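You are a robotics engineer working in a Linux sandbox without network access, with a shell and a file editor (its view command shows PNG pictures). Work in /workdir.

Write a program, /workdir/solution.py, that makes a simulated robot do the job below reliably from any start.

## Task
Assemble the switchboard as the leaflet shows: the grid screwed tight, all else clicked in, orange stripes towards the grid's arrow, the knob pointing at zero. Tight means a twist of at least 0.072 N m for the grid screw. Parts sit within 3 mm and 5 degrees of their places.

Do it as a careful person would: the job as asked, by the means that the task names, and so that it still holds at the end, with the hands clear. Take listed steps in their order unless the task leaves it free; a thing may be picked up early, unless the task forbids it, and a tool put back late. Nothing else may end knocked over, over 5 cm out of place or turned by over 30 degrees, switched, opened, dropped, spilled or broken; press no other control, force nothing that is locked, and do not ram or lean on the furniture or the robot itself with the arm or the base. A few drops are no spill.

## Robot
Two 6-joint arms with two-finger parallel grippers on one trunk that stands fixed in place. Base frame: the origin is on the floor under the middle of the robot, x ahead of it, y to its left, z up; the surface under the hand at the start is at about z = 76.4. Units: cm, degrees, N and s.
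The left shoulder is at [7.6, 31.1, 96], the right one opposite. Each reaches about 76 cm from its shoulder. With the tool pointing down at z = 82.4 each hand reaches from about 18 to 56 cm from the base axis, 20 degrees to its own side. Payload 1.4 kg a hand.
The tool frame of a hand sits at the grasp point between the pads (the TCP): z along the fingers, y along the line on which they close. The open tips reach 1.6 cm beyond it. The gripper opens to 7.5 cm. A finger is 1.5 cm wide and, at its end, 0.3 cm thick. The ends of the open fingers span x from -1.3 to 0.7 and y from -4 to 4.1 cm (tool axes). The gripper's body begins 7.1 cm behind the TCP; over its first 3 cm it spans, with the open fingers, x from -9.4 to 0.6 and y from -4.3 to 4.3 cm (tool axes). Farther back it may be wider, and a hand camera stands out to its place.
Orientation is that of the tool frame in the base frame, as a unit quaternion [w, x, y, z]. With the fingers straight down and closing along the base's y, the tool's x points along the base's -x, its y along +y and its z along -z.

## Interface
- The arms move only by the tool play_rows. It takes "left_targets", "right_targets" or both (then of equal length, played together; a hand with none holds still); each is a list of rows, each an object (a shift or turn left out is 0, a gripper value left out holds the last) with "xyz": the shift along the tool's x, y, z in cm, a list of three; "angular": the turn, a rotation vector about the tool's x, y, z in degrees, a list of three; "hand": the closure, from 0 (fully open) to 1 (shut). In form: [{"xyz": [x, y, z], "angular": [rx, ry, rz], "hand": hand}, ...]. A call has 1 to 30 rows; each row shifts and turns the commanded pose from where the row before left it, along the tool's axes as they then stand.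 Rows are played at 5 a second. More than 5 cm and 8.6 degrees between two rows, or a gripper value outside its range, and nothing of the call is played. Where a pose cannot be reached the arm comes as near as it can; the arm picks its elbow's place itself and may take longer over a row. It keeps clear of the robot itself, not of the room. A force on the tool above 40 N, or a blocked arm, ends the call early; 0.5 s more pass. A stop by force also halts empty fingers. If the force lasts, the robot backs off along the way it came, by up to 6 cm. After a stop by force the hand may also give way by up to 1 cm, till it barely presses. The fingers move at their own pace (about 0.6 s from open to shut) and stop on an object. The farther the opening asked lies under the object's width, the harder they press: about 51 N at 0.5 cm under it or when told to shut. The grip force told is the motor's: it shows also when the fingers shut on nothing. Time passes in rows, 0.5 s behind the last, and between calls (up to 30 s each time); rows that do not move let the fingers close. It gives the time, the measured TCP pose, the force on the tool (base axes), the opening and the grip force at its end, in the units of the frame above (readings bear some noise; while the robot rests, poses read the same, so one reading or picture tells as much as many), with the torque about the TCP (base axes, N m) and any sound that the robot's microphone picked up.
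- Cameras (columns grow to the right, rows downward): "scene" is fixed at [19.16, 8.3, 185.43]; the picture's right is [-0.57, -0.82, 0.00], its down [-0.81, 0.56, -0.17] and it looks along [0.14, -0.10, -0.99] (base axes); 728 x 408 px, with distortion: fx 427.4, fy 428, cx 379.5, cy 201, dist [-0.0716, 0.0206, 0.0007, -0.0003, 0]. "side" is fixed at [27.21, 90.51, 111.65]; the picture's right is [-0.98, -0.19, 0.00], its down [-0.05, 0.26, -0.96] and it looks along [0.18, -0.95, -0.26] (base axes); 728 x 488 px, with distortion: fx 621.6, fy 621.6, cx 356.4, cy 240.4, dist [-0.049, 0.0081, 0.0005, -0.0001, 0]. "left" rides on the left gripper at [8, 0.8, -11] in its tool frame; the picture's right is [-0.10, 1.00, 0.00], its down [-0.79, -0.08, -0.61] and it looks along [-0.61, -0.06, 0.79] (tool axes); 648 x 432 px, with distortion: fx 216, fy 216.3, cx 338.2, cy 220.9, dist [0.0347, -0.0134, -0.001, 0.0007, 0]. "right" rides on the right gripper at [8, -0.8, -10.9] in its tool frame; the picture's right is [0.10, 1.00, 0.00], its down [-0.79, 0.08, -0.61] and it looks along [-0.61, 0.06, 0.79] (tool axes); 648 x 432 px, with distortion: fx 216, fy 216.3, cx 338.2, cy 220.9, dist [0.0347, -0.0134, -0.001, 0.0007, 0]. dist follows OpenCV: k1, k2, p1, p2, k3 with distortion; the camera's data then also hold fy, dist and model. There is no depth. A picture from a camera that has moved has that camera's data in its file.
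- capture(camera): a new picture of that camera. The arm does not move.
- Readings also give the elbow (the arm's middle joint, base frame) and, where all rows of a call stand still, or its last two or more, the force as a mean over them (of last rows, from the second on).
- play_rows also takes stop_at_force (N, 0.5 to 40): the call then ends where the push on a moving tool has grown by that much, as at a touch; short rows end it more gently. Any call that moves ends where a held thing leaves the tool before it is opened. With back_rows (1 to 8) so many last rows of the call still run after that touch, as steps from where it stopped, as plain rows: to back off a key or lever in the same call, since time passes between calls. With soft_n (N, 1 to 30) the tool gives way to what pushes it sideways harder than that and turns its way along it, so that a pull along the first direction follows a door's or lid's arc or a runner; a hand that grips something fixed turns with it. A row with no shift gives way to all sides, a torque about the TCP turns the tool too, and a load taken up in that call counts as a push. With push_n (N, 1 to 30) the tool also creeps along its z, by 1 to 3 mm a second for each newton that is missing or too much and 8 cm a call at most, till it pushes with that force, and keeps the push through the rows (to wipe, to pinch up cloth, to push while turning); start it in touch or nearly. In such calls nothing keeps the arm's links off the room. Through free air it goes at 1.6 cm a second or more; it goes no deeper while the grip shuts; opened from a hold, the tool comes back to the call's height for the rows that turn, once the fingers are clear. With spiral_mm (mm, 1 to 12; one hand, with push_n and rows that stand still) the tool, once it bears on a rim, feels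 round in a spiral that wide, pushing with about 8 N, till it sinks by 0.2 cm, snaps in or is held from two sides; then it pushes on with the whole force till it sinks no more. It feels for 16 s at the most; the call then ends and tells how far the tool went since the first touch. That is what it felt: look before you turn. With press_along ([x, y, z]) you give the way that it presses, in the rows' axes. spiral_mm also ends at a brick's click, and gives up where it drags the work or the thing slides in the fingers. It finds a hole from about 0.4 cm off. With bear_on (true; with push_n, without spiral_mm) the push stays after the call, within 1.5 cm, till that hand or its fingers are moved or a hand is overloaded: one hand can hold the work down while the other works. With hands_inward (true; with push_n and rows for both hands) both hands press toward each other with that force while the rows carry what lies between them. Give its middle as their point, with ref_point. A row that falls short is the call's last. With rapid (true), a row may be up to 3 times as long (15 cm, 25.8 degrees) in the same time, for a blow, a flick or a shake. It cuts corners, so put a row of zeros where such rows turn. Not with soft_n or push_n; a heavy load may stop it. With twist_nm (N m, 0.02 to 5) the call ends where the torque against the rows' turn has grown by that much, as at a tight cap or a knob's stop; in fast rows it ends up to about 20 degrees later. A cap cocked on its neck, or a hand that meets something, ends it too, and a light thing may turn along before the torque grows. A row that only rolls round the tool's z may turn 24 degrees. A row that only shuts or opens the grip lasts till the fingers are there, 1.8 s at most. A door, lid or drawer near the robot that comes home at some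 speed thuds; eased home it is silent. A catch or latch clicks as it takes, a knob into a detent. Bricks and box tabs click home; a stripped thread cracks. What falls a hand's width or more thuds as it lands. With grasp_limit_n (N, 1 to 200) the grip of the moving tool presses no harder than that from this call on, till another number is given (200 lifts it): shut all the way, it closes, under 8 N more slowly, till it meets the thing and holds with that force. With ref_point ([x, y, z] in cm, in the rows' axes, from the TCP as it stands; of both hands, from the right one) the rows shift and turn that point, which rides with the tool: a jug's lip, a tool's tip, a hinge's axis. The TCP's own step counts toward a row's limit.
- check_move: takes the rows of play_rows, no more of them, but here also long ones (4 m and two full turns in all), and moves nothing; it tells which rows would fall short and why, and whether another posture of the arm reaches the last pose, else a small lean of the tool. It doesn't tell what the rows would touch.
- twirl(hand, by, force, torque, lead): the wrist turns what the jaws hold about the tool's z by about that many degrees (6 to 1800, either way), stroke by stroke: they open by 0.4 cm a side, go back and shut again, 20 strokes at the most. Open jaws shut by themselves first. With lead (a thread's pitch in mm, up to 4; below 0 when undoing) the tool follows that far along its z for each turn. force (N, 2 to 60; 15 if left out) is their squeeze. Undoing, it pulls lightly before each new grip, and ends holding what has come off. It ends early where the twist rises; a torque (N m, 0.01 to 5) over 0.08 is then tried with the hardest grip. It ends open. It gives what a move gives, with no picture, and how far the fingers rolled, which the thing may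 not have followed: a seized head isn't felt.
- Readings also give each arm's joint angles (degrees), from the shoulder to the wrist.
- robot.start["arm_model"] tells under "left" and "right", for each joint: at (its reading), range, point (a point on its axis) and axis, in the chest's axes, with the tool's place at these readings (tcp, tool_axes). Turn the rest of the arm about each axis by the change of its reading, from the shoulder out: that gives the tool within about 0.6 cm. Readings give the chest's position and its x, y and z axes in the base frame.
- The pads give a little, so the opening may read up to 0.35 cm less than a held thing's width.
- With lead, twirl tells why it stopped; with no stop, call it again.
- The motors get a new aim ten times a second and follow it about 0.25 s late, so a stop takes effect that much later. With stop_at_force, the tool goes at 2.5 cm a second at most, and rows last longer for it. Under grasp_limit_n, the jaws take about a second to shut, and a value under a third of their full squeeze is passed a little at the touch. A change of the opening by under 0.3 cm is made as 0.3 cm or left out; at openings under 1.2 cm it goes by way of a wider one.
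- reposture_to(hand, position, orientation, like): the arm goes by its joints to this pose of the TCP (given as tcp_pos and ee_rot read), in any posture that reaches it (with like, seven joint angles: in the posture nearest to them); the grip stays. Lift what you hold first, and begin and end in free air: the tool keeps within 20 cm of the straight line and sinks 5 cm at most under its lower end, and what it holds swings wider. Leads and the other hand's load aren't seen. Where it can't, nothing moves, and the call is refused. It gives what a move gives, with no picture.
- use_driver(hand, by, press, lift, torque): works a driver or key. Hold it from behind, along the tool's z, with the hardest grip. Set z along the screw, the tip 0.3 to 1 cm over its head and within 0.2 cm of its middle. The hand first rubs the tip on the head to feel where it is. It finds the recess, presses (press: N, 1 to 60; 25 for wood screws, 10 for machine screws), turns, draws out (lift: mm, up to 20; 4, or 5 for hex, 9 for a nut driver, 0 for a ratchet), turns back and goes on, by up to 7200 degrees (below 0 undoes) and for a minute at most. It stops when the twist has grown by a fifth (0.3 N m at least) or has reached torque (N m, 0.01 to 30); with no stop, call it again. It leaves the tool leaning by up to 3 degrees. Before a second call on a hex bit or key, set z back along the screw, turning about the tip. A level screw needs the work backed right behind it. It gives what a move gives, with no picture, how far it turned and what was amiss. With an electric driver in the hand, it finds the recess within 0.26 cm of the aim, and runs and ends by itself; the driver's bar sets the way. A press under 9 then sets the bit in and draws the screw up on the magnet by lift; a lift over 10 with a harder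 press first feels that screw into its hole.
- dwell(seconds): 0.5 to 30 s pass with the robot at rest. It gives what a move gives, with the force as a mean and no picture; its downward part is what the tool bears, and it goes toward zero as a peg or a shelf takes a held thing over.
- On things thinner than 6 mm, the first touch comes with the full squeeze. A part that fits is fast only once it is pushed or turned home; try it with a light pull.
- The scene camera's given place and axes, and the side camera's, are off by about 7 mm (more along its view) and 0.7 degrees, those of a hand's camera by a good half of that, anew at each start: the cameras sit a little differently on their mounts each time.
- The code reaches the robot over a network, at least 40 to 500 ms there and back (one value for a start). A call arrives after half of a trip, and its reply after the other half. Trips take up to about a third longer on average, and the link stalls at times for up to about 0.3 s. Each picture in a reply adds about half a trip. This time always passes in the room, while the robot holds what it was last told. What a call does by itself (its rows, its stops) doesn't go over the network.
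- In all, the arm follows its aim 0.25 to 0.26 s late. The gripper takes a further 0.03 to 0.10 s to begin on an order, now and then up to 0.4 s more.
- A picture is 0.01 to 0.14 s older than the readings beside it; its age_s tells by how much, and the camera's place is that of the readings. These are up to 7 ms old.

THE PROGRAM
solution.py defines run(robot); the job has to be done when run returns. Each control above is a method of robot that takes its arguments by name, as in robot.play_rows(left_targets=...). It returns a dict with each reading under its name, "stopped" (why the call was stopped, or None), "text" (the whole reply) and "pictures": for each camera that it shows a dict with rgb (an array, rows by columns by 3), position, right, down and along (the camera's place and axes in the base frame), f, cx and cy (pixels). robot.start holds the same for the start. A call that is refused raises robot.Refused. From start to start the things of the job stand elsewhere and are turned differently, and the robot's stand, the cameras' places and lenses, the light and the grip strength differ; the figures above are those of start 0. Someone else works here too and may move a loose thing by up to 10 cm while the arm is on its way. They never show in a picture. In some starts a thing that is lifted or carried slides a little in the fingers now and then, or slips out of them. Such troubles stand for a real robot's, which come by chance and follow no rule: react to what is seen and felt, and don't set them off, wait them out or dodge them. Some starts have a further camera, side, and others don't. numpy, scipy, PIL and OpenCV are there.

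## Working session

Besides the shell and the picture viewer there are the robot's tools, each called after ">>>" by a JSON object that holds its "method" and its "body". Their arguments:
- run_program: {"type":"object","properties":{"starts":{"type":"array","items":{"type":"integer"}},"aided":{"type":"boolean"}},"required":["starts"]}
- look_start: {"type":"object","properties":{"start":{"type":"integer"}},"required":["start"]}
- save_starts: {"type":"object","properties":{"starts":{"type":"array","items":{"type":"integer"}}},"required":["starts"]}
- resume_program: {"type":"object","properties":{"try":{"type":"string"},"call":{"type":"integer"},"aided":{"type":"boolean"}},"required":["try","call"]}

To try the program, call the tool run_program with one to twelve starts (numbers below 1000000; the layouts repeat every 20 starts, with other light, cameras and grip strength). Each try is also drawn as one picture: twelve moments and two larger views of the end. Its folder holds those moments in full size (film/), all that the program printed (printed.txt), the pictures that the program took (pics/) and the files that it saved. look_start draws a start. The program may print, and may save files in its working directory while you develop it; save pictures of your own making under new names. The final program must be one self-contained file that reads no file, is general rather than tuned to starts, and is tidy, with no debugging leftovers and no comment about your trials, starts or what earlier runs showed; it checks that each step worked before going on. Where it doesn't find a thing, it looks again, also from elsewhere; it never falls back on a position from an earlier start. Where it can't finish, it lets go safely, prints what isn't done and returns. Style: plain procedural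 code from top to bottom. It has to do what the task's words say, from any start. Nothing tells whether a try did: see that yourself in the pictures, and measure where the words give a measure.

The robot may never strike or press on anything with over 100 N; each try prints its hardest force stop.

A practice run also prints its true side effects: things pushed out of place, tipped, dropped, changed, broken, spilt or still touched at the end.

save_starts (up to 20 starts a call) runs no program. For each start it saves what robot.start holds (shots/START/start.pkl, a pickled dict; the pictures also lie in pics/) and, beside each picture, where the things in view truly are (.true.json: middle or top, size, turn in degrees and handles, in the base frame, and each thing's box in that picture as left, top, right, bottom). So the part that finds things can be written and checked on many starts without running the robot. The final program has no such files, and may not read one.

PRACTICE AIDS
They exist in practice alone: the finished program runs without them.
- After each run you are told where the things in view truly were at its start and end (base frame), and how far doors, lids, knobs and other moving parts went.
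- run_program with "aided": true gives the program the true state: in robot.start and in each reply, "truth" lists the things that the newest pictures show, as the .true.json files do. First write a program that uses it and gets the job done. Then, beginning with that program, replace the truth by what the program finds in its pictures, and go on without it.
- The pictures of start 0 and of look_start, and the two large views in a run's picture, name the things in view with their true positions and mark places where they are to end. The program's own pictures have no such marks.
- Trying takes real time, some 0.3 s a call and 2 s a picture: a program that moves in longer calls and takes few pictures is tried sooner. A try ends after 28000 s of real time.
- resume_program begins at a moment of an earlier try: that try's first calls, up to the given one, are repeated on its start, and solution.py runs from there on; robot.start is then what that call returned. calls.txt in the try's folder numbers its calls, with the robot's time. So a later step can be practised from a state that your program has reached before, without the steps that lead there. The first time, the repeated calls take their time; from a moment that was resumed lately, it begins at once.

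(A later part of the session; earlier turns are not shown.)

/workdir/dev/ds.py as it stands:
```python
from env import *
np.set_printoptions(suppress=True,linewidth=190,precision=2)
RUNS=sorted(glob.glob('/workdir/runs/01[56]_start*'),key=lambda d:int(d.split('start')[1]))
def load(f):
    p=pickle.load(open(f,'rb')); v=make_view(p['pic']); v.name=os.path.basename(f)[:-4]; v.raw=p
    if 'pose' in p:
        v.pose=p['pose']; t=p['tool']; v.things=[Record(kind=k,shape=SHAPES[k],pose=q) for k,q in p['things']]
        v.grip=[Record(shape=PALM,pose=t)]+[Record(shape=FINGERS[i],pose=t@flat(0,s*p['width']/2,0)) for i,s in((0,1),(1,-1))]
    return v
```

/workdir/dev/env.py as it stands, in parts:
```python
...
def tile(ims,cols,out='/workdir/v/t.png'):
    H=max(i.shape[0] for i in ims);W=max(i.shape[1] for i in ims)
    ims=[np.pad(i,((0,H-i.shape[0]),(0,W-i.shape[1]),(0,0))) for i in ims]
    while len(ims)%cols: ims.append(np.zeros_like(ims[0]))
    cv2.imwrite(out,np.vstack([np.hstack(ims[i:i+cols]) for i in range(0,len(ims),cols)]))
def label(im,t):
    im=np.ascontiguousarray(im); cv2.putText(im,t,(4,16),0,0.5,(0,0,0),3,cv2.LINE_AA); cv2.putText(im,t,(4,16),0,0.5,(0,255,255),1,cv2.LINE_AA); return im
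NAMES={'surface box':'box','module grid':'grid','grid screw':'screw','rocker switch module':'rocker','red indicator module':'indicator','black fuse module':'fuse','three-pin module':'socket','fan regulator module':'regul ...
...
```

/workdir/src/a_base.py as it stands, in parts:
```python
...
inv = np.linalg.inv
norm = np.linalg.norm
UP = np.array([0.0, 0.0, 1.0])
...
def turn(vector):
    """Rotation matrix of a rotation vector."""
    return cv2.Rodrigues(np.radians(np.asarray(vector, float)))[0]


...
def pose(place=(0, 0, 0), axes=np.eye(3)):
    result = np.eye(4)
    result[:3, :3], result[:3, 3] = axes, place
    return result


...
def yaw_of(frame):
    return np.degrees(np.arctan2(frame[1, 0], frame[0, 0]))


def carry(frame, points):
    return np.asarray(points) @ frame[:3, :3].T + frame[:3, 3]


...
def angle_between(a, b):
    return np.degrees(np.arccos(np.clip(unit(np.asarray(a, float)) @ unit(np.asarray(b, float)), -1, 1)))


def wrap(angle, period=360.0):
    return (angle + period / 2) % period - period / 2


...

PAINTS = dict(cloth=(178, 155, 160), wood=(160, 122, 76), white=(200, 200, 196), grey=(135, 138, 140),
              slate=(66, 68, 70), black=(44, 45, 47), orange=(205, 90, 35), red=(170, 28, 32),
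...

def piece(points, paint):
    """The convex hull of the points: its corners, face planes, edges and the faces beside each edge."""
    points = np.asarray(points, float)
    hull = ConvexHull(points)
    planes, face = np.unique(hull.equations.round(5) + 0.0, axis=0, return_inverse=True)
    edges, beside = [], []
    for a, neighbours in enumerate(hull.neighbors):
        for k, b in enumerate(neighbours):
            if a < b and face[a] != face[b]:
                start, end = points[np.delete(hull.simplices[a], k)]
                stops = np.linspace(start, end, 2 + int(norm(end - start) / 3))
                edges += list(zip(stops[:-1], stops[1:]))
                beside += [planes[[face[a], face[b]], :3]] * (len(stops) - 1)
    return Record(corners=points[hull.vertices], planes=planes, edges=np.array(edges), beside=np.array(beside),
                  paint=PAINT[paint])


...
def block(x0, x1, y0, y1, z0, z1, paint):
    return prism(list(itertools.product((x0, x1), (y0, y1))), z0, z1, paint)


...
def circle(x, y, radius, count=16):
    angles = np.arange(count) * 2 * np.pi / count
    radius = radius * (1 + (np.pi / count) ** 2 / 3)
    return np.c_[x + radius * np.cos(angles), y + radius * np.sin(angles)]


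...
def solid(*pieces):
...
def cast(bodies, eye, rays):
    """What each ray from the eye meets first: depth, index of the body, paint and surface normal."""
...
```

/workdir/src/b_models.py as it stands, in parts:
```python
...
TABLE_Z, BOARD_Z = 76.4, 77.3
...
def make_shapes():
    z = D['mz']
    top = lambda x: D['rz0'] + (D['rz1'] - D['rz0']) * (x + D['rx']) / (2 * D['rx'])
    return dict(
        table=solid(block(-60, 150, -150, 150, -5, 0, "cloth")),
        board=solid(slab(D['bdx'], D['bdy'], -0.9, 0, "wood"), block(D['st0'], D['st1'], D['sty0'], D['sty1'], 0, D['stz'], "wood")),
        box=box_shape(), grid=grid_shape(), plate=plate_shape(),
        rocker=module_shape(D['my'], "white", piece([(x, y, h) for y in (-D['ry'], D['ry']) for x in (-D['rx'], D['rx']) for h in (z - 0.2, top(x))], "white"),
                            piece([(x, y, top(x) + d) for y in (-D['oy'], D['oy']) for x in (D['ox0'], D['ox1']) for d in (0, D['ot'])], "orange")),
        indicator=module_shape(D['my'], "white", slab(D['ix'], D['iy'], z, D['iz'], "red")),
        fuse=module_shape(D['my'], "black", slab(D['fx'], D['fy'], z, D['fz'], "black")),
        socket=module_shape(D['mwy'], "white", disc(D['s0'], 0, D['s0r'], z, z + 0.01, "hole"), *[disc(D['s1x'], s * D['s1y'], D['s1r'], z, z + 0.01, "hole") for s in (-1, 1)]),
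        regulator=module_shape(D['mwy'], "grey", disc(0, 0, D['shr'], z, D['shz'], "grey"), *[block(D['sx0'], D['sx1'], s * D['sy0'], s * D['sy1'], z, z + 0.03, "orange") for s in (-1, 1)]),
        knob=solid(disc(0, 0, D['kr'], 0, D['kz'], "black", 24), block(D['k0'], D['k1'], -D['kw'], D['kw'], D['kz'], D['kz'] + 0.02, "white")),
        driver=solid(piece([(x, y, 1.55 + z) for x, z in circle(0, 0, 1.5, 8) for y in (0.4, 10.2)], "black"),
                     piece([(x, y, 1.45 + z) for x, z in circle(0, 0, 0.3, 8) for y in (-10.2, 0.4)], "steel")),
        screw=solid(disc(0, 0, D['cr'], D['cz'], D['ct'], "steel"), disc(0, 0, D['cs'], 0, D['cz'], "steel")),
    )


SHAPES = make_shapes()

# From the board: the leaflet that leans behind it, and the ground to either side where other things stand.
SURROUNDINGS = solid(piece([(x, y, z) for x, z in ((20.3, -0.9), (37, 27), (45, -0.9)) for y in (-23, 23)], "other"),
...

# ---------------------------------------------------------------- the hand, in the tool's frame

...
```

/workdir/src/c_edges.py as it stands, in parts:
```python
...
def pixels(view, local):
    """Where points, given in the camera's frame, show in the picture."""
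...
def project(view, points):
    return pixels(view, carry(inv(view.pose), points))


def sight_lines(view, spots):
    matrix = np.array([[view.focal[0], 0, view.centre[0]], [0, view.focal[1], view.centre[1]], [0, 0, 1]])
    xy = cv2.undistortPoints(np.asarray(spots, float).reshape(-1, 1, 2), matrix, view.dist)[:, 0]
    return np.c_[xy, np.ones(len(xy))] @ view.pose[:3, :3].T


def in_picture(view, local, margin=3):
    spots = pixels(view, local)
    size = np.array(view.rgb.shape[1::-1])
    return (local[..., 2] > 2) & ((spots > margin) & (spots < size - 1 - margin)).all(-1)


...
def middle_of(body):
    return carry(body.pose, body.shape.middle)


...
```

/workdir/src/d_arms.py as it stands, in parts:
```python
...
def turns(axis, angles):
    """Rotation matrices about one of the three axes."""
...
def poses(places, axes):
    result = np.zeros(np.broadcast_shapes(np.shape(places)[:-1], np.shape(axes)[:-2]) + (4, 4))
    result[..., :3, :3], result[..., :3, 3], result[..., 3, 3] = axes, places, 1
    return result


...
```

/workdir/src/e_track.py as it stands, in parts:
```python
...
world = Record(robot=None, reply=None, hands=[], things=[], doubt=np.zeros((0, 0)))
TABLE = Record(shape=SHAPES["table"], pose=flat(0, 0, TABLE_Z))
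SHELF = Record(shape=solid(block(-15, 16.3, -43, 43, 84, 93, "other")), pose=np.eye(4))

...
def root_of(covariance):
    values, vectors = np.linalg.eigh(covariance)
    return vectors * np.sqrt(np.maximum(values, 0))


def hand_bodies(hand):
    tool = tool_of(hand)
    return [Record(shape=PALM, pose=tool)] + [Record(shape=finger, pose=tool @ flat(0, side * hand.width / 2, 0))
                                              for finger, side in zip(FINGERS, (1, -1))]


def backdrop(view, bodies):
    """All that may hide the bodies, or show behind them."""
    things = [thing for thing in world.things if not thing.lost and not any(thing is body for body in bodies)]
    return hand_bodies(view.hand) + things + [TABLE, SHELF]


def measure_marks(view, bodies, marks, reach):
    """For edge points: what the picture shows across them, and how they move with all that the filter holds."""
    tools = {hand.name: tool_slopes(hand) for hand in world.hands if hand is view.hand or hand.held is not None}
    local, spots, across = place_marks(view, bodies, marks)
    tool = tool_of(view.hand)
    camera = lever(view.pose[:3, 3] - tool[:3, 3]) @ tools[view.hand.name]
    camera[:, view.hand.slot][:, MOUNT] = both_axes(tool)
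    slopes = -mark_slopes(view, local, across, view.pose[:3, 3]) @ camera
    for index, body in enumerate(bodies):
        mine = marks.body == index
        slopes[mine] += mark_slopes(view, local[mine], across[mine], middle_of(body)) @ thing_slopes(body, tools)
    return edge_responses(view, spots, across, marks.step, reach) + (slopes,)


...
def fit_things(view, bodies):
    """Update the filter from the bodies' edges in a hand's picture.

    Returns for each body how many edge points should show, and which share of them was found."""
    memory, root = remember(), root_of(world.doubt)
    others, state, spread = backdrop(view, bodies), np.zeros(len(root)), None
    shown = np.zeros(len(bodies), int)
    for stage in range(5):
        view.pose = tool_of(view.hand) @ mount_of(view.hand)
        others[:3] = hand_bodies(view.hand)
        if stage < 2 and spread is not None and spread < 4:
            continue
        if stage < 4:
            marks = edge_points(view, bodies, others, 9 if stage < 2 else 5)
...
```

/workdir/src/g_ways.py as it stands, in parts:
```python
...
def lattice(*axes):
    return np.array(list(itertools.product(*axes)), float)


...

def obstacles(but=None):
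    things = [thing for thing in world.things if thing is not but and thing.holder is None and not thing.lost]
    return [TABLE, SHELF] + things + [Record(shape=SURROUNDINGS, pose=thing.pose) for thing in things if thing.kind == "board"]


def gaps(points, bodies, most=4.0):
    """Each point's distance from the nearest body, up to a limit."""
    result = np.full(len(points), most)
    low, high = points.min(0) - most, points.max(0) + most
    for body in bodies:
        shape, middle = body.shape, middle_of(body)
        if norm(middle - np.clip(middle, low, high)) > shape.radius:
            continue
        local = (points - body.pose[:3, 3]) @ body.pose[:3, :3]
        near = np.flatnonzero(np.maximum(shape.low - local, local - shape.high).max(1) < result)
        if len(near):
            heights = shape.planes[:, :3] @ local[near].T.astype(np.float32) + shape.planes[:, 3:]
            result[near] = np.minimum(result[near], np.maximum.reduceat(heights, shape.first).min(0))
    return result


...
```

View /workdir/v/t.png

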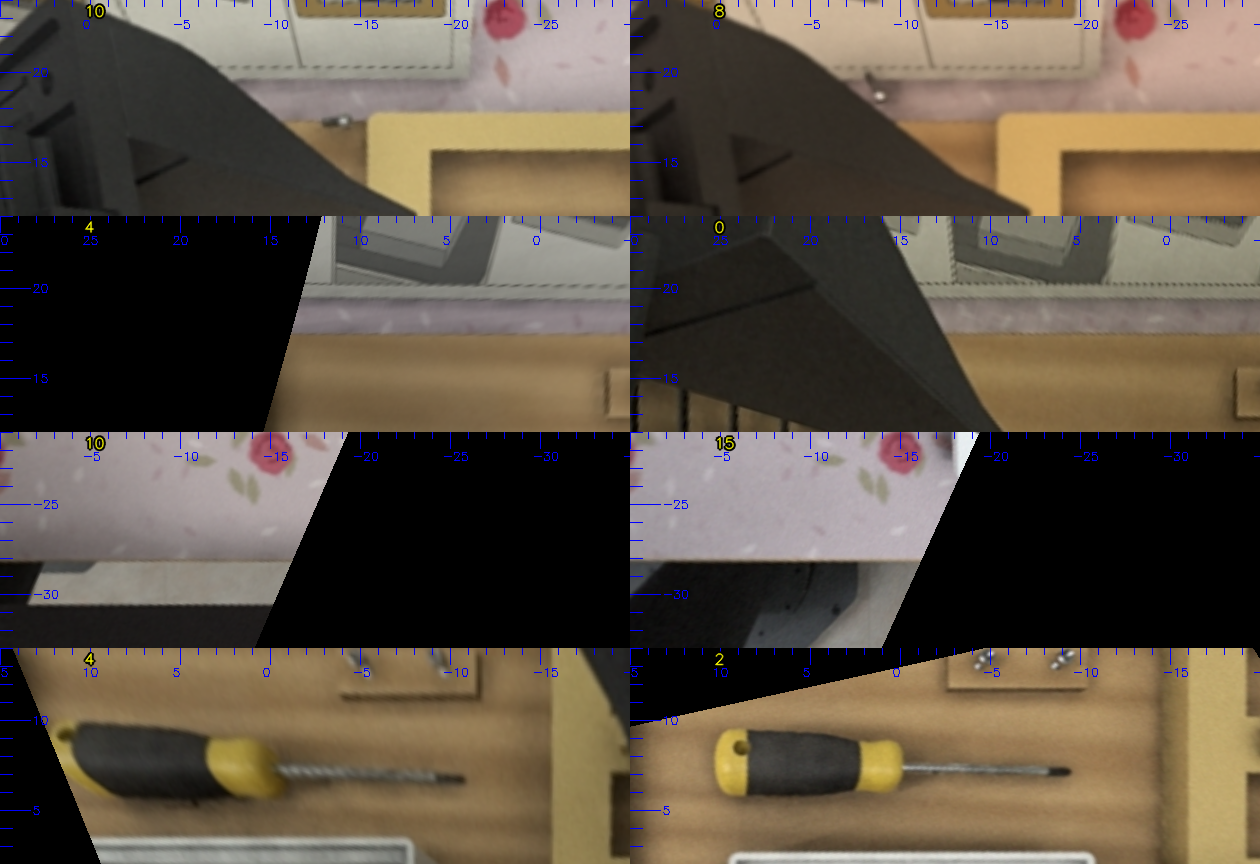

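```bash
cd /workdir; python3 - <<'E'
p='src/a_base.py'; s=open(p).read()
a=s.index('PAINTS = dict('); b=s.index('def piece(')
s=s[:a]+'''# Colour from above in white light; how far its hue may stray; how much brighter and darker it may look (log units).
PAINTS = dict(cloth=(167, 152, 155, 0.016, 0.2, 0.6), wood=(132, 108, 78, 0.04, 0.3, 0.6),
              white=(177, 177, 175, 0.018, 0.3, 0.3), grey=(133, 136, 140, 0.018, 0.17, 0.25),
              black=(56, 57, 59, 0.025, 0.25, 0.45), orange=(190, 100, 55, 0.18, 0.3, 0.4),
              red=(160, 35, 40, 0.3, 0.3, 0.6), gold=(178, 155, 104, 0.025, 0.2, 0.25),
              brass=(120, 88, 25, 0.2, 0.4, 0.5), yellow=(175, 140, 50, 0.15, 0.3, 0.4),
              steel=(105, 104, 103, 0.03, 0.45, 0.5), hole=(38, 38, 40, 0.035, 0.4, 0.8),
              paper=(150, 150, 143, 0.03, 0.3, 0.6), leaf=(150, 142, 118, 0.05, 0.2, 0.4),
              other=(100, 100, 100, 9, 9, 9))
PAINT = {name: index for index, name in enumerate(PAINTS)}
COLOURS, LEEWAYS = np.log(np.array(list(PAINTS.values()))[:, :3] + 6), np.array(list(PAINTS.values()))[:, 3:]


'''+s[b:]
open(p,'w').write(s)
p='src/b_models.py'; s=open(p).read()
s=s.replace('"slate"','"black"').replace("cz=1.3","cz=1.2")
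a=s.index('        driver=solid('); b=s.index('        screw=solid(')
s=s[:a]+'''        driver=solid(*[piece([(x, y, 1.55 + z) for y, radius in ends for x, z in circle(0, 0, radius, 10)], paint)
                       for paint, *ends in (("yellow", (10.1, 1.3), (8.4, 1.6)), ("black", (8.4, 1.6), (2.3, 1.35)),
                                            ("yellow", (2.3, 1.35), (0.0, 1.2)), ("steel", (0.0, 0.26), (-9.8, 0.26)))]),
'''+s[b:]
a=s.index('# From the board: the leaflet'); b=s.index('# ---------------------------------------------------------------- the hand')
s=s[:a]+'''# From the board: the leaflet that leans behind it, the floor before the table, and the clutter to either side.
SURROUNDINGS = solid(piece([(x, y, z) for x, z in ((19.45, -0.9), (32, 26), (45, -0.9)) for y in (-21.2, 21.2)], "paper"),
                     block(-200, -27.8, -200, 200, -2, -0.89, "other"), block(32, 200, -200, 200, -2, -0.89, "other"),
                     *[block(-28, 45, s * y, s * 200, -0.9, z, "other") for s in (-1, 1) for y, z in ((47, 5), (60, 17))])


'''+s[b:]
open(p,'w').write(s)
p='src/e_track.py'; s=open(p).read()
a=s.index('def backdrop('); b=s.index('def measure_marks(')
s=s[:a]+'''def scenery(but=()):
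    """All that is known to lie or stand about."""
    things = [thing for thing in world.things if not thing.lost and not any(thing is other for other in but)]
    return things + [TABLE, SHELF] + [Record(shape=SURROUNDINGS, pose=board.pose) for board in world.things[:1]]


'''+s[b:]
s=s.replace("backdrop(view, bodies), np.zeros","hand_bodies(view.hand) + scenery(bodies), np.zeros")
open(p,'w').write(s)
p='src/g_ways.py'; s=open(p).read()
a=s.index('def obstacles('); b=s.index('def gaps(')
s=s[:a]+'''def obstacles(*but):
    return scenery(but + tuple(hand.held for hand in world.hands))


'''+s[b:]
open(p,'w').write(s)
E
cat > src/h_find.py <<'E'


# ---------------------------------------------------------------- telling from colours what lies where
# A tone is a paint as it looks on a top face (even index) or on a side face (odd index).

TO_TONE = np.array([[1 / 3, 1 / 3, 1 / 3], [1, -1, 0], [0, 1, -1]])
TONES = (COLOURS @ TO_TONE.T)[:, None] + [(0, 0, 0), (-0.55, 0.04, 0.055)]
TONE_LEEWAYS = np.hypot(LEEWAYS[:, None], [(0, 0, 0), (0.03, 0.2, 0.2)])
TONES[PAINT["steel"]], TONE_LEEWAYS[PAINT["steel"]] = TONES[PAINT["steel"], 0] + (0, 0.02, 0.02), LEEWAYS[PAINT["steel"]]
TONES, TONE_LEEWAYS = TONES.reshape(-1, 3).astype(np.float32), TONE_LEEWAYS.reshape(-1, 3).astype(np.float32)


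def tone_of(paint, normal):
    return 2 * paint + (normal[..., 2] < 0.55)


def spots_of(rows, columns):
    return np.stack(np.meshgrid(columns, rows), -1).reshape(-1, 2)


def balance(view):
    """Take out the camera's colour cast and exposure, by what the board and the cloth look like."""
    spots = spots_of(*(np.arange(4, size, 9) for size in view.rgb.shape[:2]))
    depth, _, paint, _ = cast(view.hand_bodies + scenery(), view.pose[:3, 3], sight_lines(view, spots))
    off = (np.log(view.rgb[spots[:, 1], spots[:, 0]] + 6) - COLOURS[paint]) @ TO_TONE.T
    offs = [np.median(off[some], axis=0) for some in (paint == PAINT["wood"], paint == PAINT["cloth"]) if some.sum() > 40]
    if offs:
        view.rgb = (np.maximum((view.rgb + 6) * np.exp(-inv(TO_TONE) @ np.mean(offs, axis=0)) - 6, 0)).astype(np.float32)


def evidence(view, bodies, window=None, stride=1):
    """For each tone and pixel: how much better the tone explains the pixel than the bodies known to be there."""
    size = np.array(view.rgb.shape[1::-1])
    low, high = (np.zeros(2, int), size) if window is None else np.clip(np.rint(window).astype(int), 0, size)
    columns, rows = (np.arange(min(a, c - 2), max(b, min(a, c - 2) + 2), stride) for a, b, c in zip(low, high, size))
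    rays = sight_lines(view, spots_of(rows, columns))
    depth, _, paint, normal = cast(view.hand_bodies + bodies, view.pose[:3, 3], rays)
    rgb = cv2.GaussianBlur(view.rgb, (0, 0), 0.5 * stride)[np.ix_(rows, columns)] + 6
    light, red, green = np.moveaxis(np.log(rgb) @ TO_TONE.T.astype(np.float32), -1, 0)
    grain = (1.2 * np.exp(-light)) ** 2
    tones, (hue, brighter, darker) = TONES.T[:, :, None, None], TONE_LEEWAYS.T[:, :, None, None]
    step = light - tones[0]
    likeness = np.exp(-0.5 * ((step / np.where(step > 0, brighter, darker)) ** 2
                              + ((red - tones[1]) ** 2 + 0.6 * (green - tones[2]) ** 2) / (hue ** 2 + grain)))
    known, expected = tone_of(paint, normal).reshape(light.shape), np.zeros_like(light)
    near = np.ones((1 + 2 * (2 // stride),) * 2, np.uint8)
    for tone in np.unique(known):
        alike = likeness[tone]
        if tone == 2 * PAINT["cloth"]:
            alike = np.maximum(alike, 0.6 * likeness[2 * PAINT["leaf"]])
        expected = np.maximum(expected, alike * cv2.dilate(np.uint8(known == tone), near))
    border = cv2.morphologyEx(np.uint8(known // 2), cv2.MORPH_GRADIENT, np.ones((3, 3), np.uint8)) > 0
    gains = np.log((likeness + 0.08) / (np.maximum(expected, 0.15 * border) + 0.08))
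    gains[:, known // 2 == PAINT["other"]] = 0
    return Record(view=view, low=np.array([columns[0], rows[0]]), stride=stride, gains=gains,
                  depth=depth.reshape(light.shape).astype(np.float32), rays=rays.reshape(light.shape + (3,)))


def window_round(view, point, radius):
    corners = project(view, point + radius * lattice((-1, 1), (-1, 1), (-0.7, 0.7)))
    return np.array([corners.min(0) - 3, corners.max(0) + 3])


def spread_directions(count):
    height, angle = np.linspace(-1, 1, 2 * count + 1)[1::2], np.arange(count) * np.pi * (3 - np.sqrt(5))
    return np.c_[np.sqrt(1 - height ** 2)[:, None] * np.c_[np.cos(angle), np.sin(angle)], height]


DIRECTIONS = spread_directions(120)


def skin_of(shape, count=700):
    """Points spread over a solid's surface, with their normals, areas and paints, and from where each one shows."""
    if hasattr(shape, "skin"):
        return shape.skin
    hulls, found = [ConvexHull(part.corners) for part in shape.pieces], []
    cell = sum(hull.area for hull in hulls) / count
    for part, hull in zip(shape.pieces, hulls):
        triangles = hull.points[hull.simplices]
        areas = np.cumsum(norm(np.cross(triangles[:, 1] - triangles[:, 0], triangles[:, 2] - triangles[:, 0]), axis=1)) / 2
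        index = np.arange(max(30, int(areas[-1] / cell)))
        at = np.searchsorted(areas, (index + 0.5) / len(index) * areas[-1])
        shares = (index[:, None] * (0.754878, 0.569840) + 0.5) % 1
        shares = np.where(shares.sum(1, keepdims=True) > 1, 1 - shares, shares)
        points = triangles[at, 0] + np.einsum("nk,nkj->nj", shares, triangles[at, 1:] - triangles[at, :1])
        found.append(np.c_[points, hull.equations[at, :3], np.full((len(at), 2), (areas[-1] / len(at), part.paint))])
    found, body = np.vstack(found), [Record(shape=shape, pose=np.eye(4))]
    outside = found[:, :3] + 0.015 * found[:, 3:6]
    shows = np.array([cast(body, 100 * way, outside - 100 * way)[0] > 1 for way in DIRECTIONS])
    keep = np.random.default_rng(0).permutation(np.flatnonzero(shows.any(0)))
    found = found[keep].astype(np.float32)
    shape.skin = Record(point=found[:, :3], normal=found[:, 3:6], area=found[:, 6], paint=found[:, 7].astype(int),
                        shows=(shows | (DIRECTIONS @ found[:, 3:6].T[:, np.argsort(keep)].T.T < 0.2 if False else shows))[:, keep])
    return shape.skin


def support(shape, frames, evidences, share=1.0):
    """For each pose of the solid: the evidence summed over the pixels that it would cover, and how many they are."""
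    skin = skin_of(shape)
    some = slice(int(len(skin.point) * share))
    total, covered = np.zeros(len(frames)), np.zeros(len(frames))
    tone = 2 * skin.paint[some] + (frames[:, 2, :3].astype(np.float32) @ skin.normal[some].T < 0.55)
    for each in evidences:
        to_camera = (inv(each.view.pose) @ frames).astype(np.float32)
        local = np.swapaxes(to_camera[:, :3, :3] @ skin.point[some].T + to_camera[:, :3, 3:], 1, 2)
        eye = -np.einsum("nij,ni->nj", to_camera[:, :3, :3], to_camera[:, :3, 3])
        facing = np.maximum(eye @ skin.normal[some].T - (skin.normal * skin.point).sum(1)[some], 0)
        depth = np.maximum(local[..., 2], 2)
        column, row = np.moveaxis(np.rint((pixels(each.view, local) - each.low) / each.stride).astype(int), -1, 0)
        height, width = each.depth.shape
        inside = (column >= 0) & (column < width) & (row >= 0) & (row < height) & (depth > 2)
        at = np.where(inside, row * width + column, 0)
        shows = skin.shows[((eye - shape.middle) @ DIRECTIONS.T).argmax(1), some]
        area = (inside & shows & (depth < each.depth.ravel()[at] + 0.4)) * facing * skin.area[some] / depth ** 3
        area *= each.view.focal.prod() / share
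        total += (area * each.gains.ravel()[tone * (height * width) + at]).sum(1)
        covered += area.sum(1)
    return total, covered


# How each kind can lie: the turns from upright about its own x and y.
SIDES, ENDS, OVER = [(90, 0, 0), (-90, 0, 0)], [(0, 90, 0), (0, -90, 0)], [(180, 0, 0)]
RESTS = {kind: [turn(vector) for vector in [(0, 0, 0)] + others] for kinds, others in (
    (("box", "grid", "plate", "driver"), []),
    (("rocker", "indicator", "fuse", "socket", "regulator"), SIDES + OVER + ENDS),
    (("knob",), SIDES[:1] + OVER), (("screw",), [(35, 0, 0), (78, 0, 0), (110, 0, 0)] + OVER)) for kind in kinds}


def relief(bodies, centre, radius, cell=0.15):
    """A function that tells how high the bodies reach at places round the centre."""
    steps, eye = np.arange(-radius, radius, cell), np.r_[centre[:2], 5000.0]
    depth = cast(bodies, eye, lattice(steps, steps, [TABLE_Z - eye[2]]))[0]
    heights = (eye[2] + (TABLE_Z - eye[2]) * depth).reshape(len(steps), -1)

    def height_at(places):
        index = np.clip(np.rint((places[..., :2] - centre[:2] + radius) / cell).astype(int), 0, len(steps) - 1)
        return heights[index[..., 0], index[..., 1]]

    return height_at


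def laid_down(shape, middles, axes, height_at):
    """Poses of the solid with its middle over these places, let down till it touches."""
    feet = np.vstack([shape.corners[::1 + len(shape.corners) // 40], skin_of(shape).point[:40]]) - shape.middle
    feet = feet @ np.swapaxes(axes, 1, 2)
    heights = (height_at(middles[:, None, :2] + feet[..., :2]) - feet[..., 2]).max(1)
    return poses(np.c_[middles[:, :2], heights] - axes @ shape.middle, axes)


def rough_poses(kind, seed, evidences, height_at, count=3):
    """The best few of many resting poses round the seed, each with another rest or yaw."""
    shape, rests = SHAPES[kind], np.array(RESTS[kind])
    reach = min(0.45 * shape.radius, 2.5)
    rest, yaw, x, y = lattice(range(len(rests)), range(0, 360, 15), *[np.linspace(-reach, reach, 4)] * 2).T
    frames = laid_down(shape, seed[:2] + np.c_[x, y], turns(2, yaw) @ rests[rest.astype(int)], height_at)
    total = support(shape, frames, evidences, 0.2)[0]
    best = []
    for _ in range(count):
        at = total.argmax()
        best.append(frames[at])
        total[(rest == rest[at]) & (np.abs(wrap(yaw - yaw[at])) < 50)] = -np.inf
    return best


def polish(kind, frame, evidences, height_at, doubts, rounds=6, count=120, share=0.5):
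    """Move a resting pose till it has the most support. Returns it, its support and the pixels covered."""
    shape, random = SHAPES[kind], np.random.default_rng(0)
    mean, spread, middle = np.zeros(6), np.diag(doubts), carry(frame, shape.middle)
    for _ in range(rounds):
        twists = mean + np.vstack([np.zeros(6), random.normal(size=(count, 6)) @ spread.T])
        axes = Rotation.from_rotvec(np.radians(twists[:, 3:])).as_matrix() @ frame[:3, :3]
        frames = laid_down(shape, middle + twists[:, :3], axes, height_at)
        frames[:, 2, 3] += twists[:, 2] - (0.55 * (axes[:, 2, 2] > 0.96) if kind == "screw" else 0)
        total, covered = support(shape, frames, evidences, share)
        tilt = np.abs(axes[:, 2] @ np.array(RESTS[kind])[:, 2].T).max(1)
        order = np.argsort(covered.mean() * (twists[:, 2] ** 2 + 1.5 * (1 - tilt)) - total)
        best = twists[order[:count // 8]]
        mean, spread = best.mean(0), root_of(0.8 * np.cov(best.T) + 0.25 * spread @ spread.T)
    return (frames[order[0]],) + tuple(value[0] for value in support(shape, frames[order[:1]], evidences))


def best_pose(kind, seed, evidences, height_at):
    shape = SHAPES[kind]
    tilt = 0.3 if shape.radius > 6 else 14 if kind == "screw" else 6
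    doubts = np.array([min(0.15 * shape.radius, 0.9)] * 2 + [0.1, tilt, tilt, 7])
    found = [polish(kind, frame, evidences, height_at, doubts, 4, 64, 0.35) for frame in rough_poses(kind, seed, evidences, height_at)]
    return polish(kind, max(found, key=lambda each: each[1])[0], evidences, height_at, 0.5 * doubts)
E
python3 - <<'E'
p='/workdir/src/h_find.py'; s=open(p).read()
s=s.replace("shows=(shows | (DIRECTIONS @ found[:, 3:6].T[:, np.argsort(keep)].T.T < 0.2 if False else shows))[:, keep])","shows=shows[:, keep] | (DIRECTIONS @ found[:, 3:6].T < 0.1))")
open(p,'w').write(s)
E
cd dev; cat >> ds.py <<'E'
def setworld(v,skip=(),driver=True):
    world.things[:]=[Record(kind=t.kind,shape=t.shape,pose=t.pose,lost=False,holder=None) for t in sorted(v.things,key=lambda t:t.kind!='board') if t.kind not in skip]
def prep(f,skip=()):
    v=load(f); v.hand_bodies=v.grip; setworld(v); balance(v); setworld(v,skip); return v
E
cat > t8.py <<'E'
from ds import *
ims=[]
for r,n in((4,'05'),(10,'04'),(8,'07'),(15,'05')):
    v=prep(glob.glob(f'/workdir/runs/016_start{r}/{n}*.pkl')[0],('fuse','indicator','socket','regulator','knob','screw','rocker','driver','plate'))
    t=time.time(); e=evidence(v,scenery()); print(time.time()-t)
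    g=lambda *ks: np.clip(e.gains[[2*PAINT[k]+i for k in ks for i in(0,1)]].max(0),0,2.5)*100
    im=np.dstack([g('black'),g('white','grey','steel'),g('gold','red','orange','yellow')]).astype('u1')
    ims+=[np.clip(v.rgb[::-1,::-1,::-1],0,255).astype('u1'),im[::-1,::-1]]
tile([cv2.resize(i,None,fx=.75,fy=.75,interpolation=cv2.INTER_AREA) for i in ims],2)
E
python3 t8.py
```

```text
1.1753151416778564
1.2682409286499023
1.8202080726623535
1.0504140853881836
```

View /workdir/v/t.png

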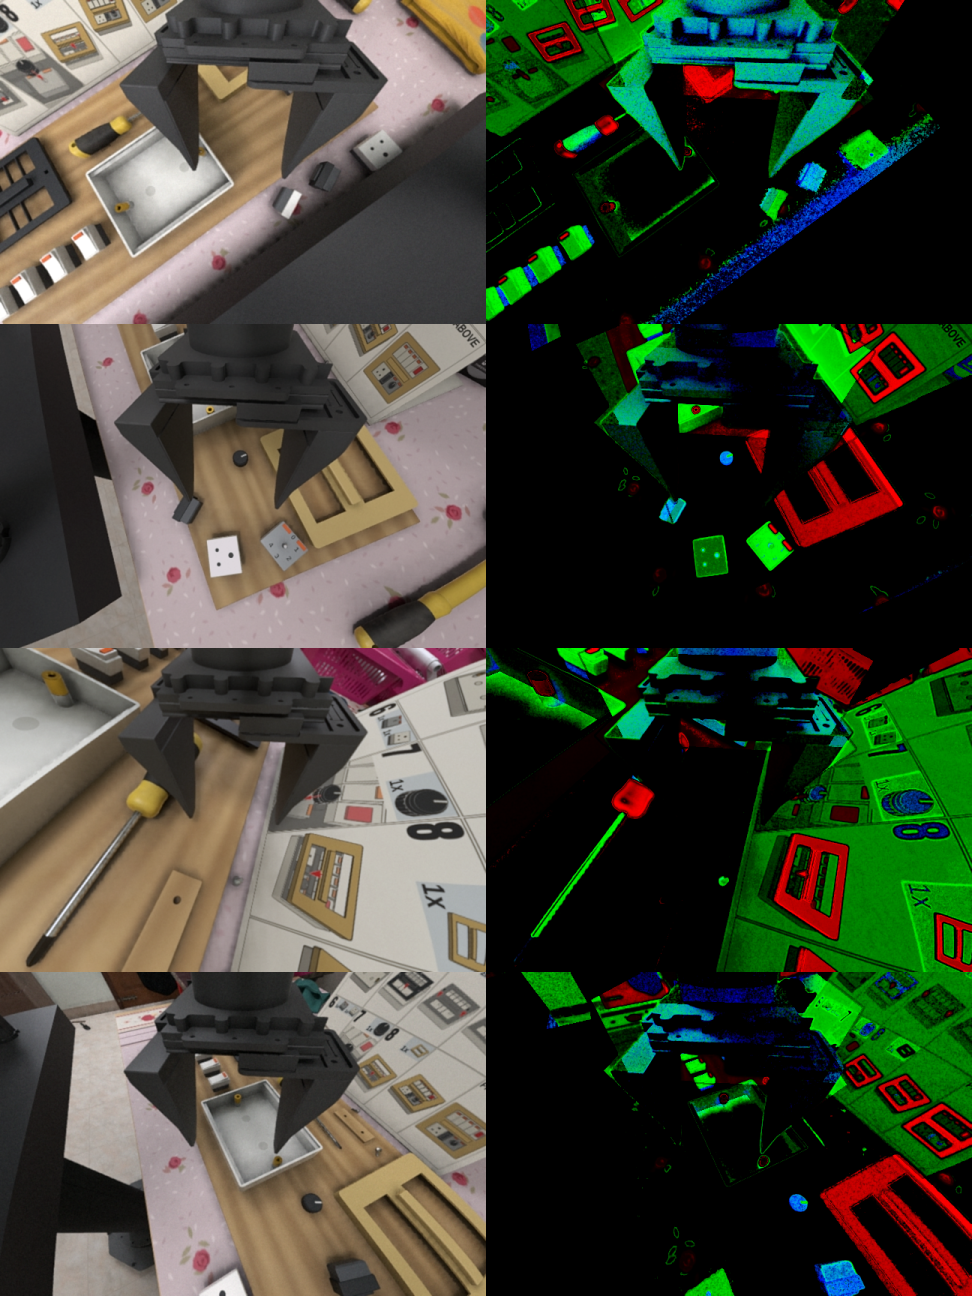

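```bash
cd /workdir/dev; cat > t9.py <<'E'
from ds import *
ims=[]
for r,n in((4,'05'),(10,'04'),(15,'05'),(19,'11')):
    v=prep(glob.glob(f'/workdir/runs/01[56]_start{r}/{n}*.pkl')[0]); im=np.ascontiguousarray((255*(np.clip(v.rgb[...,::-1],0,255)/255)**.5).astype('u1'))
    for x,z,c in((16.3,93,(0,0,255)),(16.3,84,(0,255,0)),(16.3,80,(255,0,0)),(14,93,(0,255,255))):
        P=np.array([(x,y,z) for y in np.arange(-43,44,2.)]); ok=in_picture(v,carry(inv(v.pose),P))
        for p in project(v,P)[ok]: cv2.circle(im,tuple(p.round().astype(int).tolist()),1,c,-1)
    d=cast(v.grip,v.pose[:3,3],sight_lines(v,spots_of(np.arange(432),np.arange(648))))[1].reshape(432,648)
    im[cv2.morphologyEx(np.uint8(d>=0),cv2.MORPH_GRADIENT,np.ones((2,2),np.uint8))>0]=(255,0,255)
    ims.append(label(im[::-1,::-1],str(v.pose[:3,3].round())))
tile(ims,2)
E
python3 t9.py
```

```text
(no output)
```

View /workdir/v/t.png

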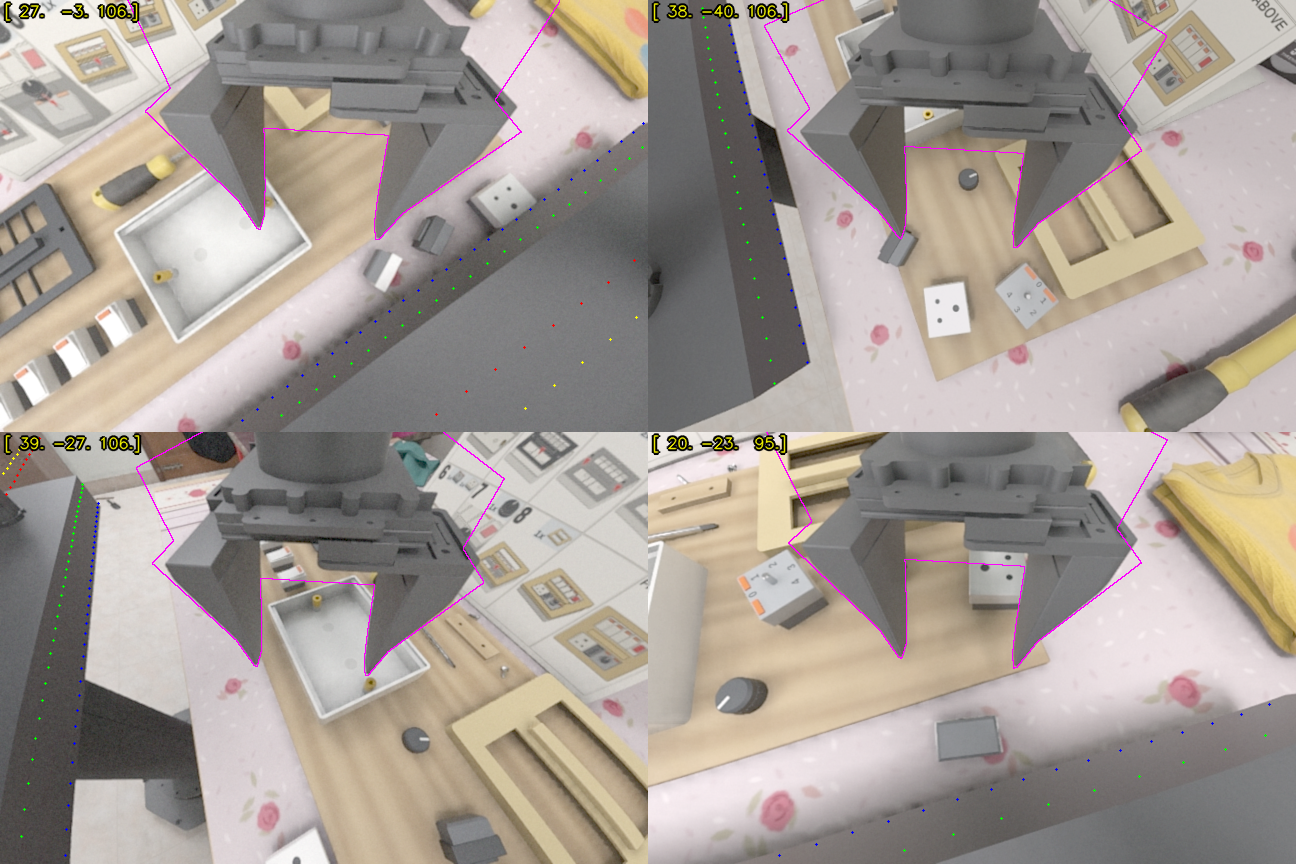

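```bash
cd /workdir
python3 - <<'E'
p='src/e_track.py'; s=open(p).read()
s=s.replace('block(-15, 16.3, -43, 43, 84, 93, "other")','block(-15, 17.2, -45, 45, 79.7, 87, "other")')
open(p,'w').write(s)
p='src/a_base.py'; s=open(p).read()
s=s.replace("white=(177, 177, 175, 0.018, 0.3, 0.3)","white=(177, 177, 175, 0.018, 0.55, 0.3)")
open(p,'w').write(s)
p='src/h_find.py'; s=open(p).read()
s=s.replace("depth, _, paint, normal = cast(view.hand_bodies + bodies, view.pose[:3, 3], rays)","depth, which, paint, normal = cast(view.hand_bodies + bodies, view.pose[:3, 3], rays)")
s=s.replace('''    gains[:, known // 2 == PAINT["other"]] = 0
''','''    blind = np.isin(paint, (PAINT["other"], PAINT["paper"])) | (which < len(view.hand_bodies))
    gains[:, cv2.dilate(np.uint8(blind.reshape(light.shape)), np.ones((3, 3), np.uint8)) > 0] = 0
''')
s+='''

def seeds_of(kinds, evidences, count):
    """The places where the most of these kinds' paints shows unexplained."""
    shapes, cell, corner = [SHAPES[kind] for kind in kinds], 0.4, np.array([5.0, -75.0])
    paints = np.unique(np.concatenate([shape.paints for shape in shapes]))
    radius, heap, seen = np.mean([shape.radius for shape in shapes]), np.zeros((220, 375)), np.zeros((220, 375))
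    for each in evidences:
        gain = each.gains[np.r_[2 * paints, 2 * paints + 1]].max(0)
        depth = np.minimum(each.depth, 200) + min(0.45 * radius, 1.6) / np.minimum(each.rays[..., 2], -0.2)
        cells = ((each.view.pose[:2, 3] + each.rays[..., :2] * depth[..., None] - corner) / cell).astype(int)
        good = (gain != 0) & (depth < 50) & ((cells >= 0) & (cells < heap.shape)).all(-1)
        np.add.at(heap, tuple(cells[good].T), np.maximum(gain[good] - 0.7, 0))
        np.add.at(seen, tuple(cells[good].T), 1)
    heap, seen = (cv2.GaussianBlur(each, (0, 0), 0.42 * radius / cell) for each in (heap, seen))
    heap, seeds = heap / (seen + 0.25), []
    while len(seeds) < count and heap.max() > 0.1:
        row, column = np.unravel_index(heap.argmax(), heap.shape)
        seeds.append(np.r_[corner + cell * (np.array([row, column]) + 0.5), BOARD_Z + 1])
        cv2.circle(heap, (int(column), int(row)), int(1.15 * radius / cell), 0, -1)
    return seeds


def search(kinds, evidences, bodies, seeds):
    """Which of the kinds, each as often as it is listed, lies where. The best supported take their places first."""
    offers, taken, kinds = [], [], list(kinds)
    for seed in seeds:
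        height_at = relief(bodies, seed, 2 + 1.6 * max(SHAPES[kind].radius for kind in kinds), 0.2)
        near = [each for each in evidences if in_picture(each.view, carry(inv(each.view.pose), seed), -20)]
        near = sorted(near, key=lambda each: norm(each.view.pose[:3, 3] - seed))[:3]
        for kind in sorted(set(kinds)) if near else []:
            frame, total, covered = best_pose(kind, seed, near, height_at)
            offers.append(Record(kind=kind, shape=SHAPES[kind], pose=frame, total=total, covered=covered))
    for offer in sorted(offers, key=lambda each: -each.total):
        apart = all(gaps(carry(offer.pose, skin_of(offer.shape).point[:200]), [other]).min() > -0.25
                    and norm(middle_of(offer) - middle_of(other)) > 0.5 * offer.shape.radius for other in taken)
        if offer.kind in kinds and apart and offer.total > 0.6 * offer.covered + 12:
            kinds.remove(offer.kind)
            taken.append(offer)
    return taken, offers
'''
open(p,'w').write(s)
E
cd dev; cat >> ds.py <<'E'
def judge(o,T):
    c=middle_of(o); tt=[t for t in T if NAMES.get(t['name'],'driver' if 'driver' in t['name'] else 0)==o.kind]
    if not tt: return '?'
    t=min(tt,key=lambda t:norm(c-t['centre'])); tilt=angle_between(o.pose[:3,2],UP); per=180 if o.kind in('fuse','indicator','box','plate') else 360
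    dy=wrap(yaw_of(o.pose)-90-t['yaw'],per) if not(o.kind=='screw' ) else 0
    bad=norm(c-t['centre'])>.6 or abs(tilt-t['tilt'])>20 or abs(dy)>12
    return f"{'!!' if bad else ''}{o.kind[:3]} {norm(c-t['centre']):.1f}/{tilt-t['tilt']:.0f}/{dy:.0f} g{o.total/max(o.covered,1):.1f}"
E
cat > t10.py <<'E'
from ds import *
SM=['rocker']*4+['indicator','fuse','socket','regulator','knob']
for d in RUNS:
    T=pickle.load(open(d+'/truth.pk','rb')); ALL=set(SM)|{'screw','box','grid','plate','driver'}
    V=[prep(f,ALL) for f in sorted(glob.glob(d+'/*survey.pkl'))]; t0=time.time()
    E=[evidence(v,scenery(),stride=3) for v in V]; out=[]
    for k in('box','grid','plate','driver'):
        got,_=search([k],E,scenery(),seeds_of([k],E,2)); out+=[judge(o,T) for o in got] or ['!!no '+k]
        if k=='driver': drv=got
    t1=time.time(); setworld(V[-1],ALL-{'box','grid','plate','driver'})
    E=[evidence(v,scenery(),stride=2) for v in V]; seeds=seeds_of(SM,E,12); got,offers=search(SM,E,scenery(),seeds)
    print(d.split('start')[1],f'{t1-t0:.1f}s',*out,f'| {time.time()-t1:.1f}s',len(seeds),len(got),*[judge(o,T) for o in got])
E
python3 t10.py
```

```text
0 3.1s box 0.3/1/0 g2.0 !!gri 0.7/1/-0 g1.5 pla 0.2/0/0 g1.3 !!no driver | 11.8s 12 8 reg 0.2/2/-2 g1.8 soc 0.0/2/-4 g1.8 fus 0.2/-0/0 g1.4 roc 0.1/4/3 g1.5 roc 0.1/1/0 g1.8 !!ind 0.2/-3/-48 g1.3 roc 0.2/0/-0 g1.7 roc 0.0/0/3 g1.5
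2 2.0s box 0.2/0/0 g1.7 !!gri 0.7/1/1 g1.8 !!pla 1.5/1/-1 g0.6 !!dri 25.4/-0/-178 g1.1 | 15.2s 12 9 soc 0.1/3/-3 g2.1 fus 0.1/-1/-6 g1.5 !!reg 0.2/1/90 g1.4 !!ind 0.1/-1/46 g1.3 roc 0.1/7/1 g1.5 roc 0.1/4/2 g1.5 roc 0.1/7/0 g1.5 roc 0.2/7/1 g1.5 !!kno 46.1/79/97 g1.2
4 2.5s box 0.5/0/-2 g2.0 !!gri 0.7/1/1 g1.5 pla 0.2/1/-0 g1.0 !!dri 26.2/-1/-176 g1.1 | 12.7s 12 8 roc 0.1/4/-1 g1.7 roc 0.1/3/4 g1.7 roc 0.1/4/1 g1.9 !!roc 0.3/9/-178 g1.7 !!fus 0.6/3/-8 g1.7 ind 0.3/-13/0 g1.5 !!soc 1.3/81/-144 g0.7 !!reg 0.4/7/-86 g1.3
5 1.9s box 0.4/0/1 g1.8 !!gri 0.8/0/0 g1.7 pla 0.1/0/-0 g1.2 !!dri 25.4/-1/-180 g1.0 | 11.1s 12 9 !!soc 0.1/2/179 g1.8 reg 0.2/4/0 g1.7 ind 0.2/5/2 g1.3 roc 0.1/4/3 g1.6 fus 0.2/-5/-2 g1.4 roc 0.3/7/2 g1.5 roc 0.2/6/1 g1.5 roc 0.2/7/2 g1.5 !!kno 0.1/170/-75 g1.2
8 2.1s box 0.3/0/-0 g1.9 !!gri 6.0/1/-2 g0.8 pla 0.2/0/0 g1.2 !!dri 32.5/-0/94 g1.0 | 11.7s 12 8 reg 0.1/1/-1 g1.6 !!soc 0.3/-1/-91 g1.5 ind 0.2/-3/1 g1.3 roc 0.1/6/6 g1.5 roc 0.1/1/4 g1.5 fus 0.3/2/-4 g1.0 roc 0.2/6/2 g1.5 !!roc 0.2/6/-180 g1.3
9 2.4s box 0.2/0/-1 g1.9 !!gri 0.7/1/0 g1.5 !!no plate !!dri 25.5/-0/-168 g1.0 | 12.2s 12 8 soc 0.1/4/1 g2.0 reg 0.3/5/-2 g1.9 roc 0.1/3/1 g1.7 roc 0.1/3/2 g1.6 !!fus 0.4/-5/73 g1.3 roc 0.2/6/5 g1.5 !!roc 41.1/84/170 g1.4 !!ind 41.0/-86/5 g0.9
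10 1.9s box 0.3/0/-1 g1.9 !!gri 6.2/0/1 g0.9 pla 0.1/0/-1 g1.1 !!dri 32.2/-1/91 g1.1 | 11.0s 12 8 !!soc 0.1/4/177 g1.4 reg 0.4/4/-7 g1.5 roc 0.1/4/5 g1.6 roc 0.1/3/3 g1.5 roc 0.1/6/-1 g1.3 roc 0.2/8/1 g1.3 fus 0.2/-2/5 g0.9 ind 0.1/-8/0 g0.9
15 2.0s box 0.5/1/-2 g1.7 !!gri 0.9/0/-0 g1.6 pla 0.3/1/-1 g1.3 !!dri 26.0/-0/180 g1.2 | 11.0s 12 9 reg 0.2/2/-2 g1.8 !!soc 0.2/4/178 g1.7 fus 0.3/-5/-1 g1.5 roc 0.1/4/3 g1.7 roc 0.2/9/5 g1.5 ind 0.1/-1/0 g1.1 roc 0.1/2/4 g1.6 roc 0.2/6/7 g1.4 !!kno 41.6/98/88 g1.1
16 1.9s box 0.2/0/-0 g2.1 !!no grid pla 0.2/0/0 g1.2 !!no driver | 9.5s 12 8 !!soc 0.3/7/-13 g1.7 reg 0.4/9/-5 g1.4 !!roc 37.0/88/22 g1.3 roc 0.1/2/-1 g1.7 fus 0.2/-0/-3 g1.3 roc 0.2/3/-1 g1.8 roc 0.1/4/2 g1.7 !!ind 53.8/-84/71 g0.9
19 2.5s box 0.4/0/-3 g1.8 !!gri 0.8/1/-0 g1.7 !!no plate !!dri 25.5/-0/-180 g1.3 | 13.1s 12 8 soc 0.2/4/-2 g1.7 reg 0.3/3/-2 g1.5 roc 0.1/4/-0 g1.5 !!roc 46.7/178/81 g1.6 !!roc 30.5/73/-150 g1.3 fus 0.2/-6/0 g1.5 roc 0.1/3/2 g1.2 !!ind 63.6/-89/-78 g0.8
```

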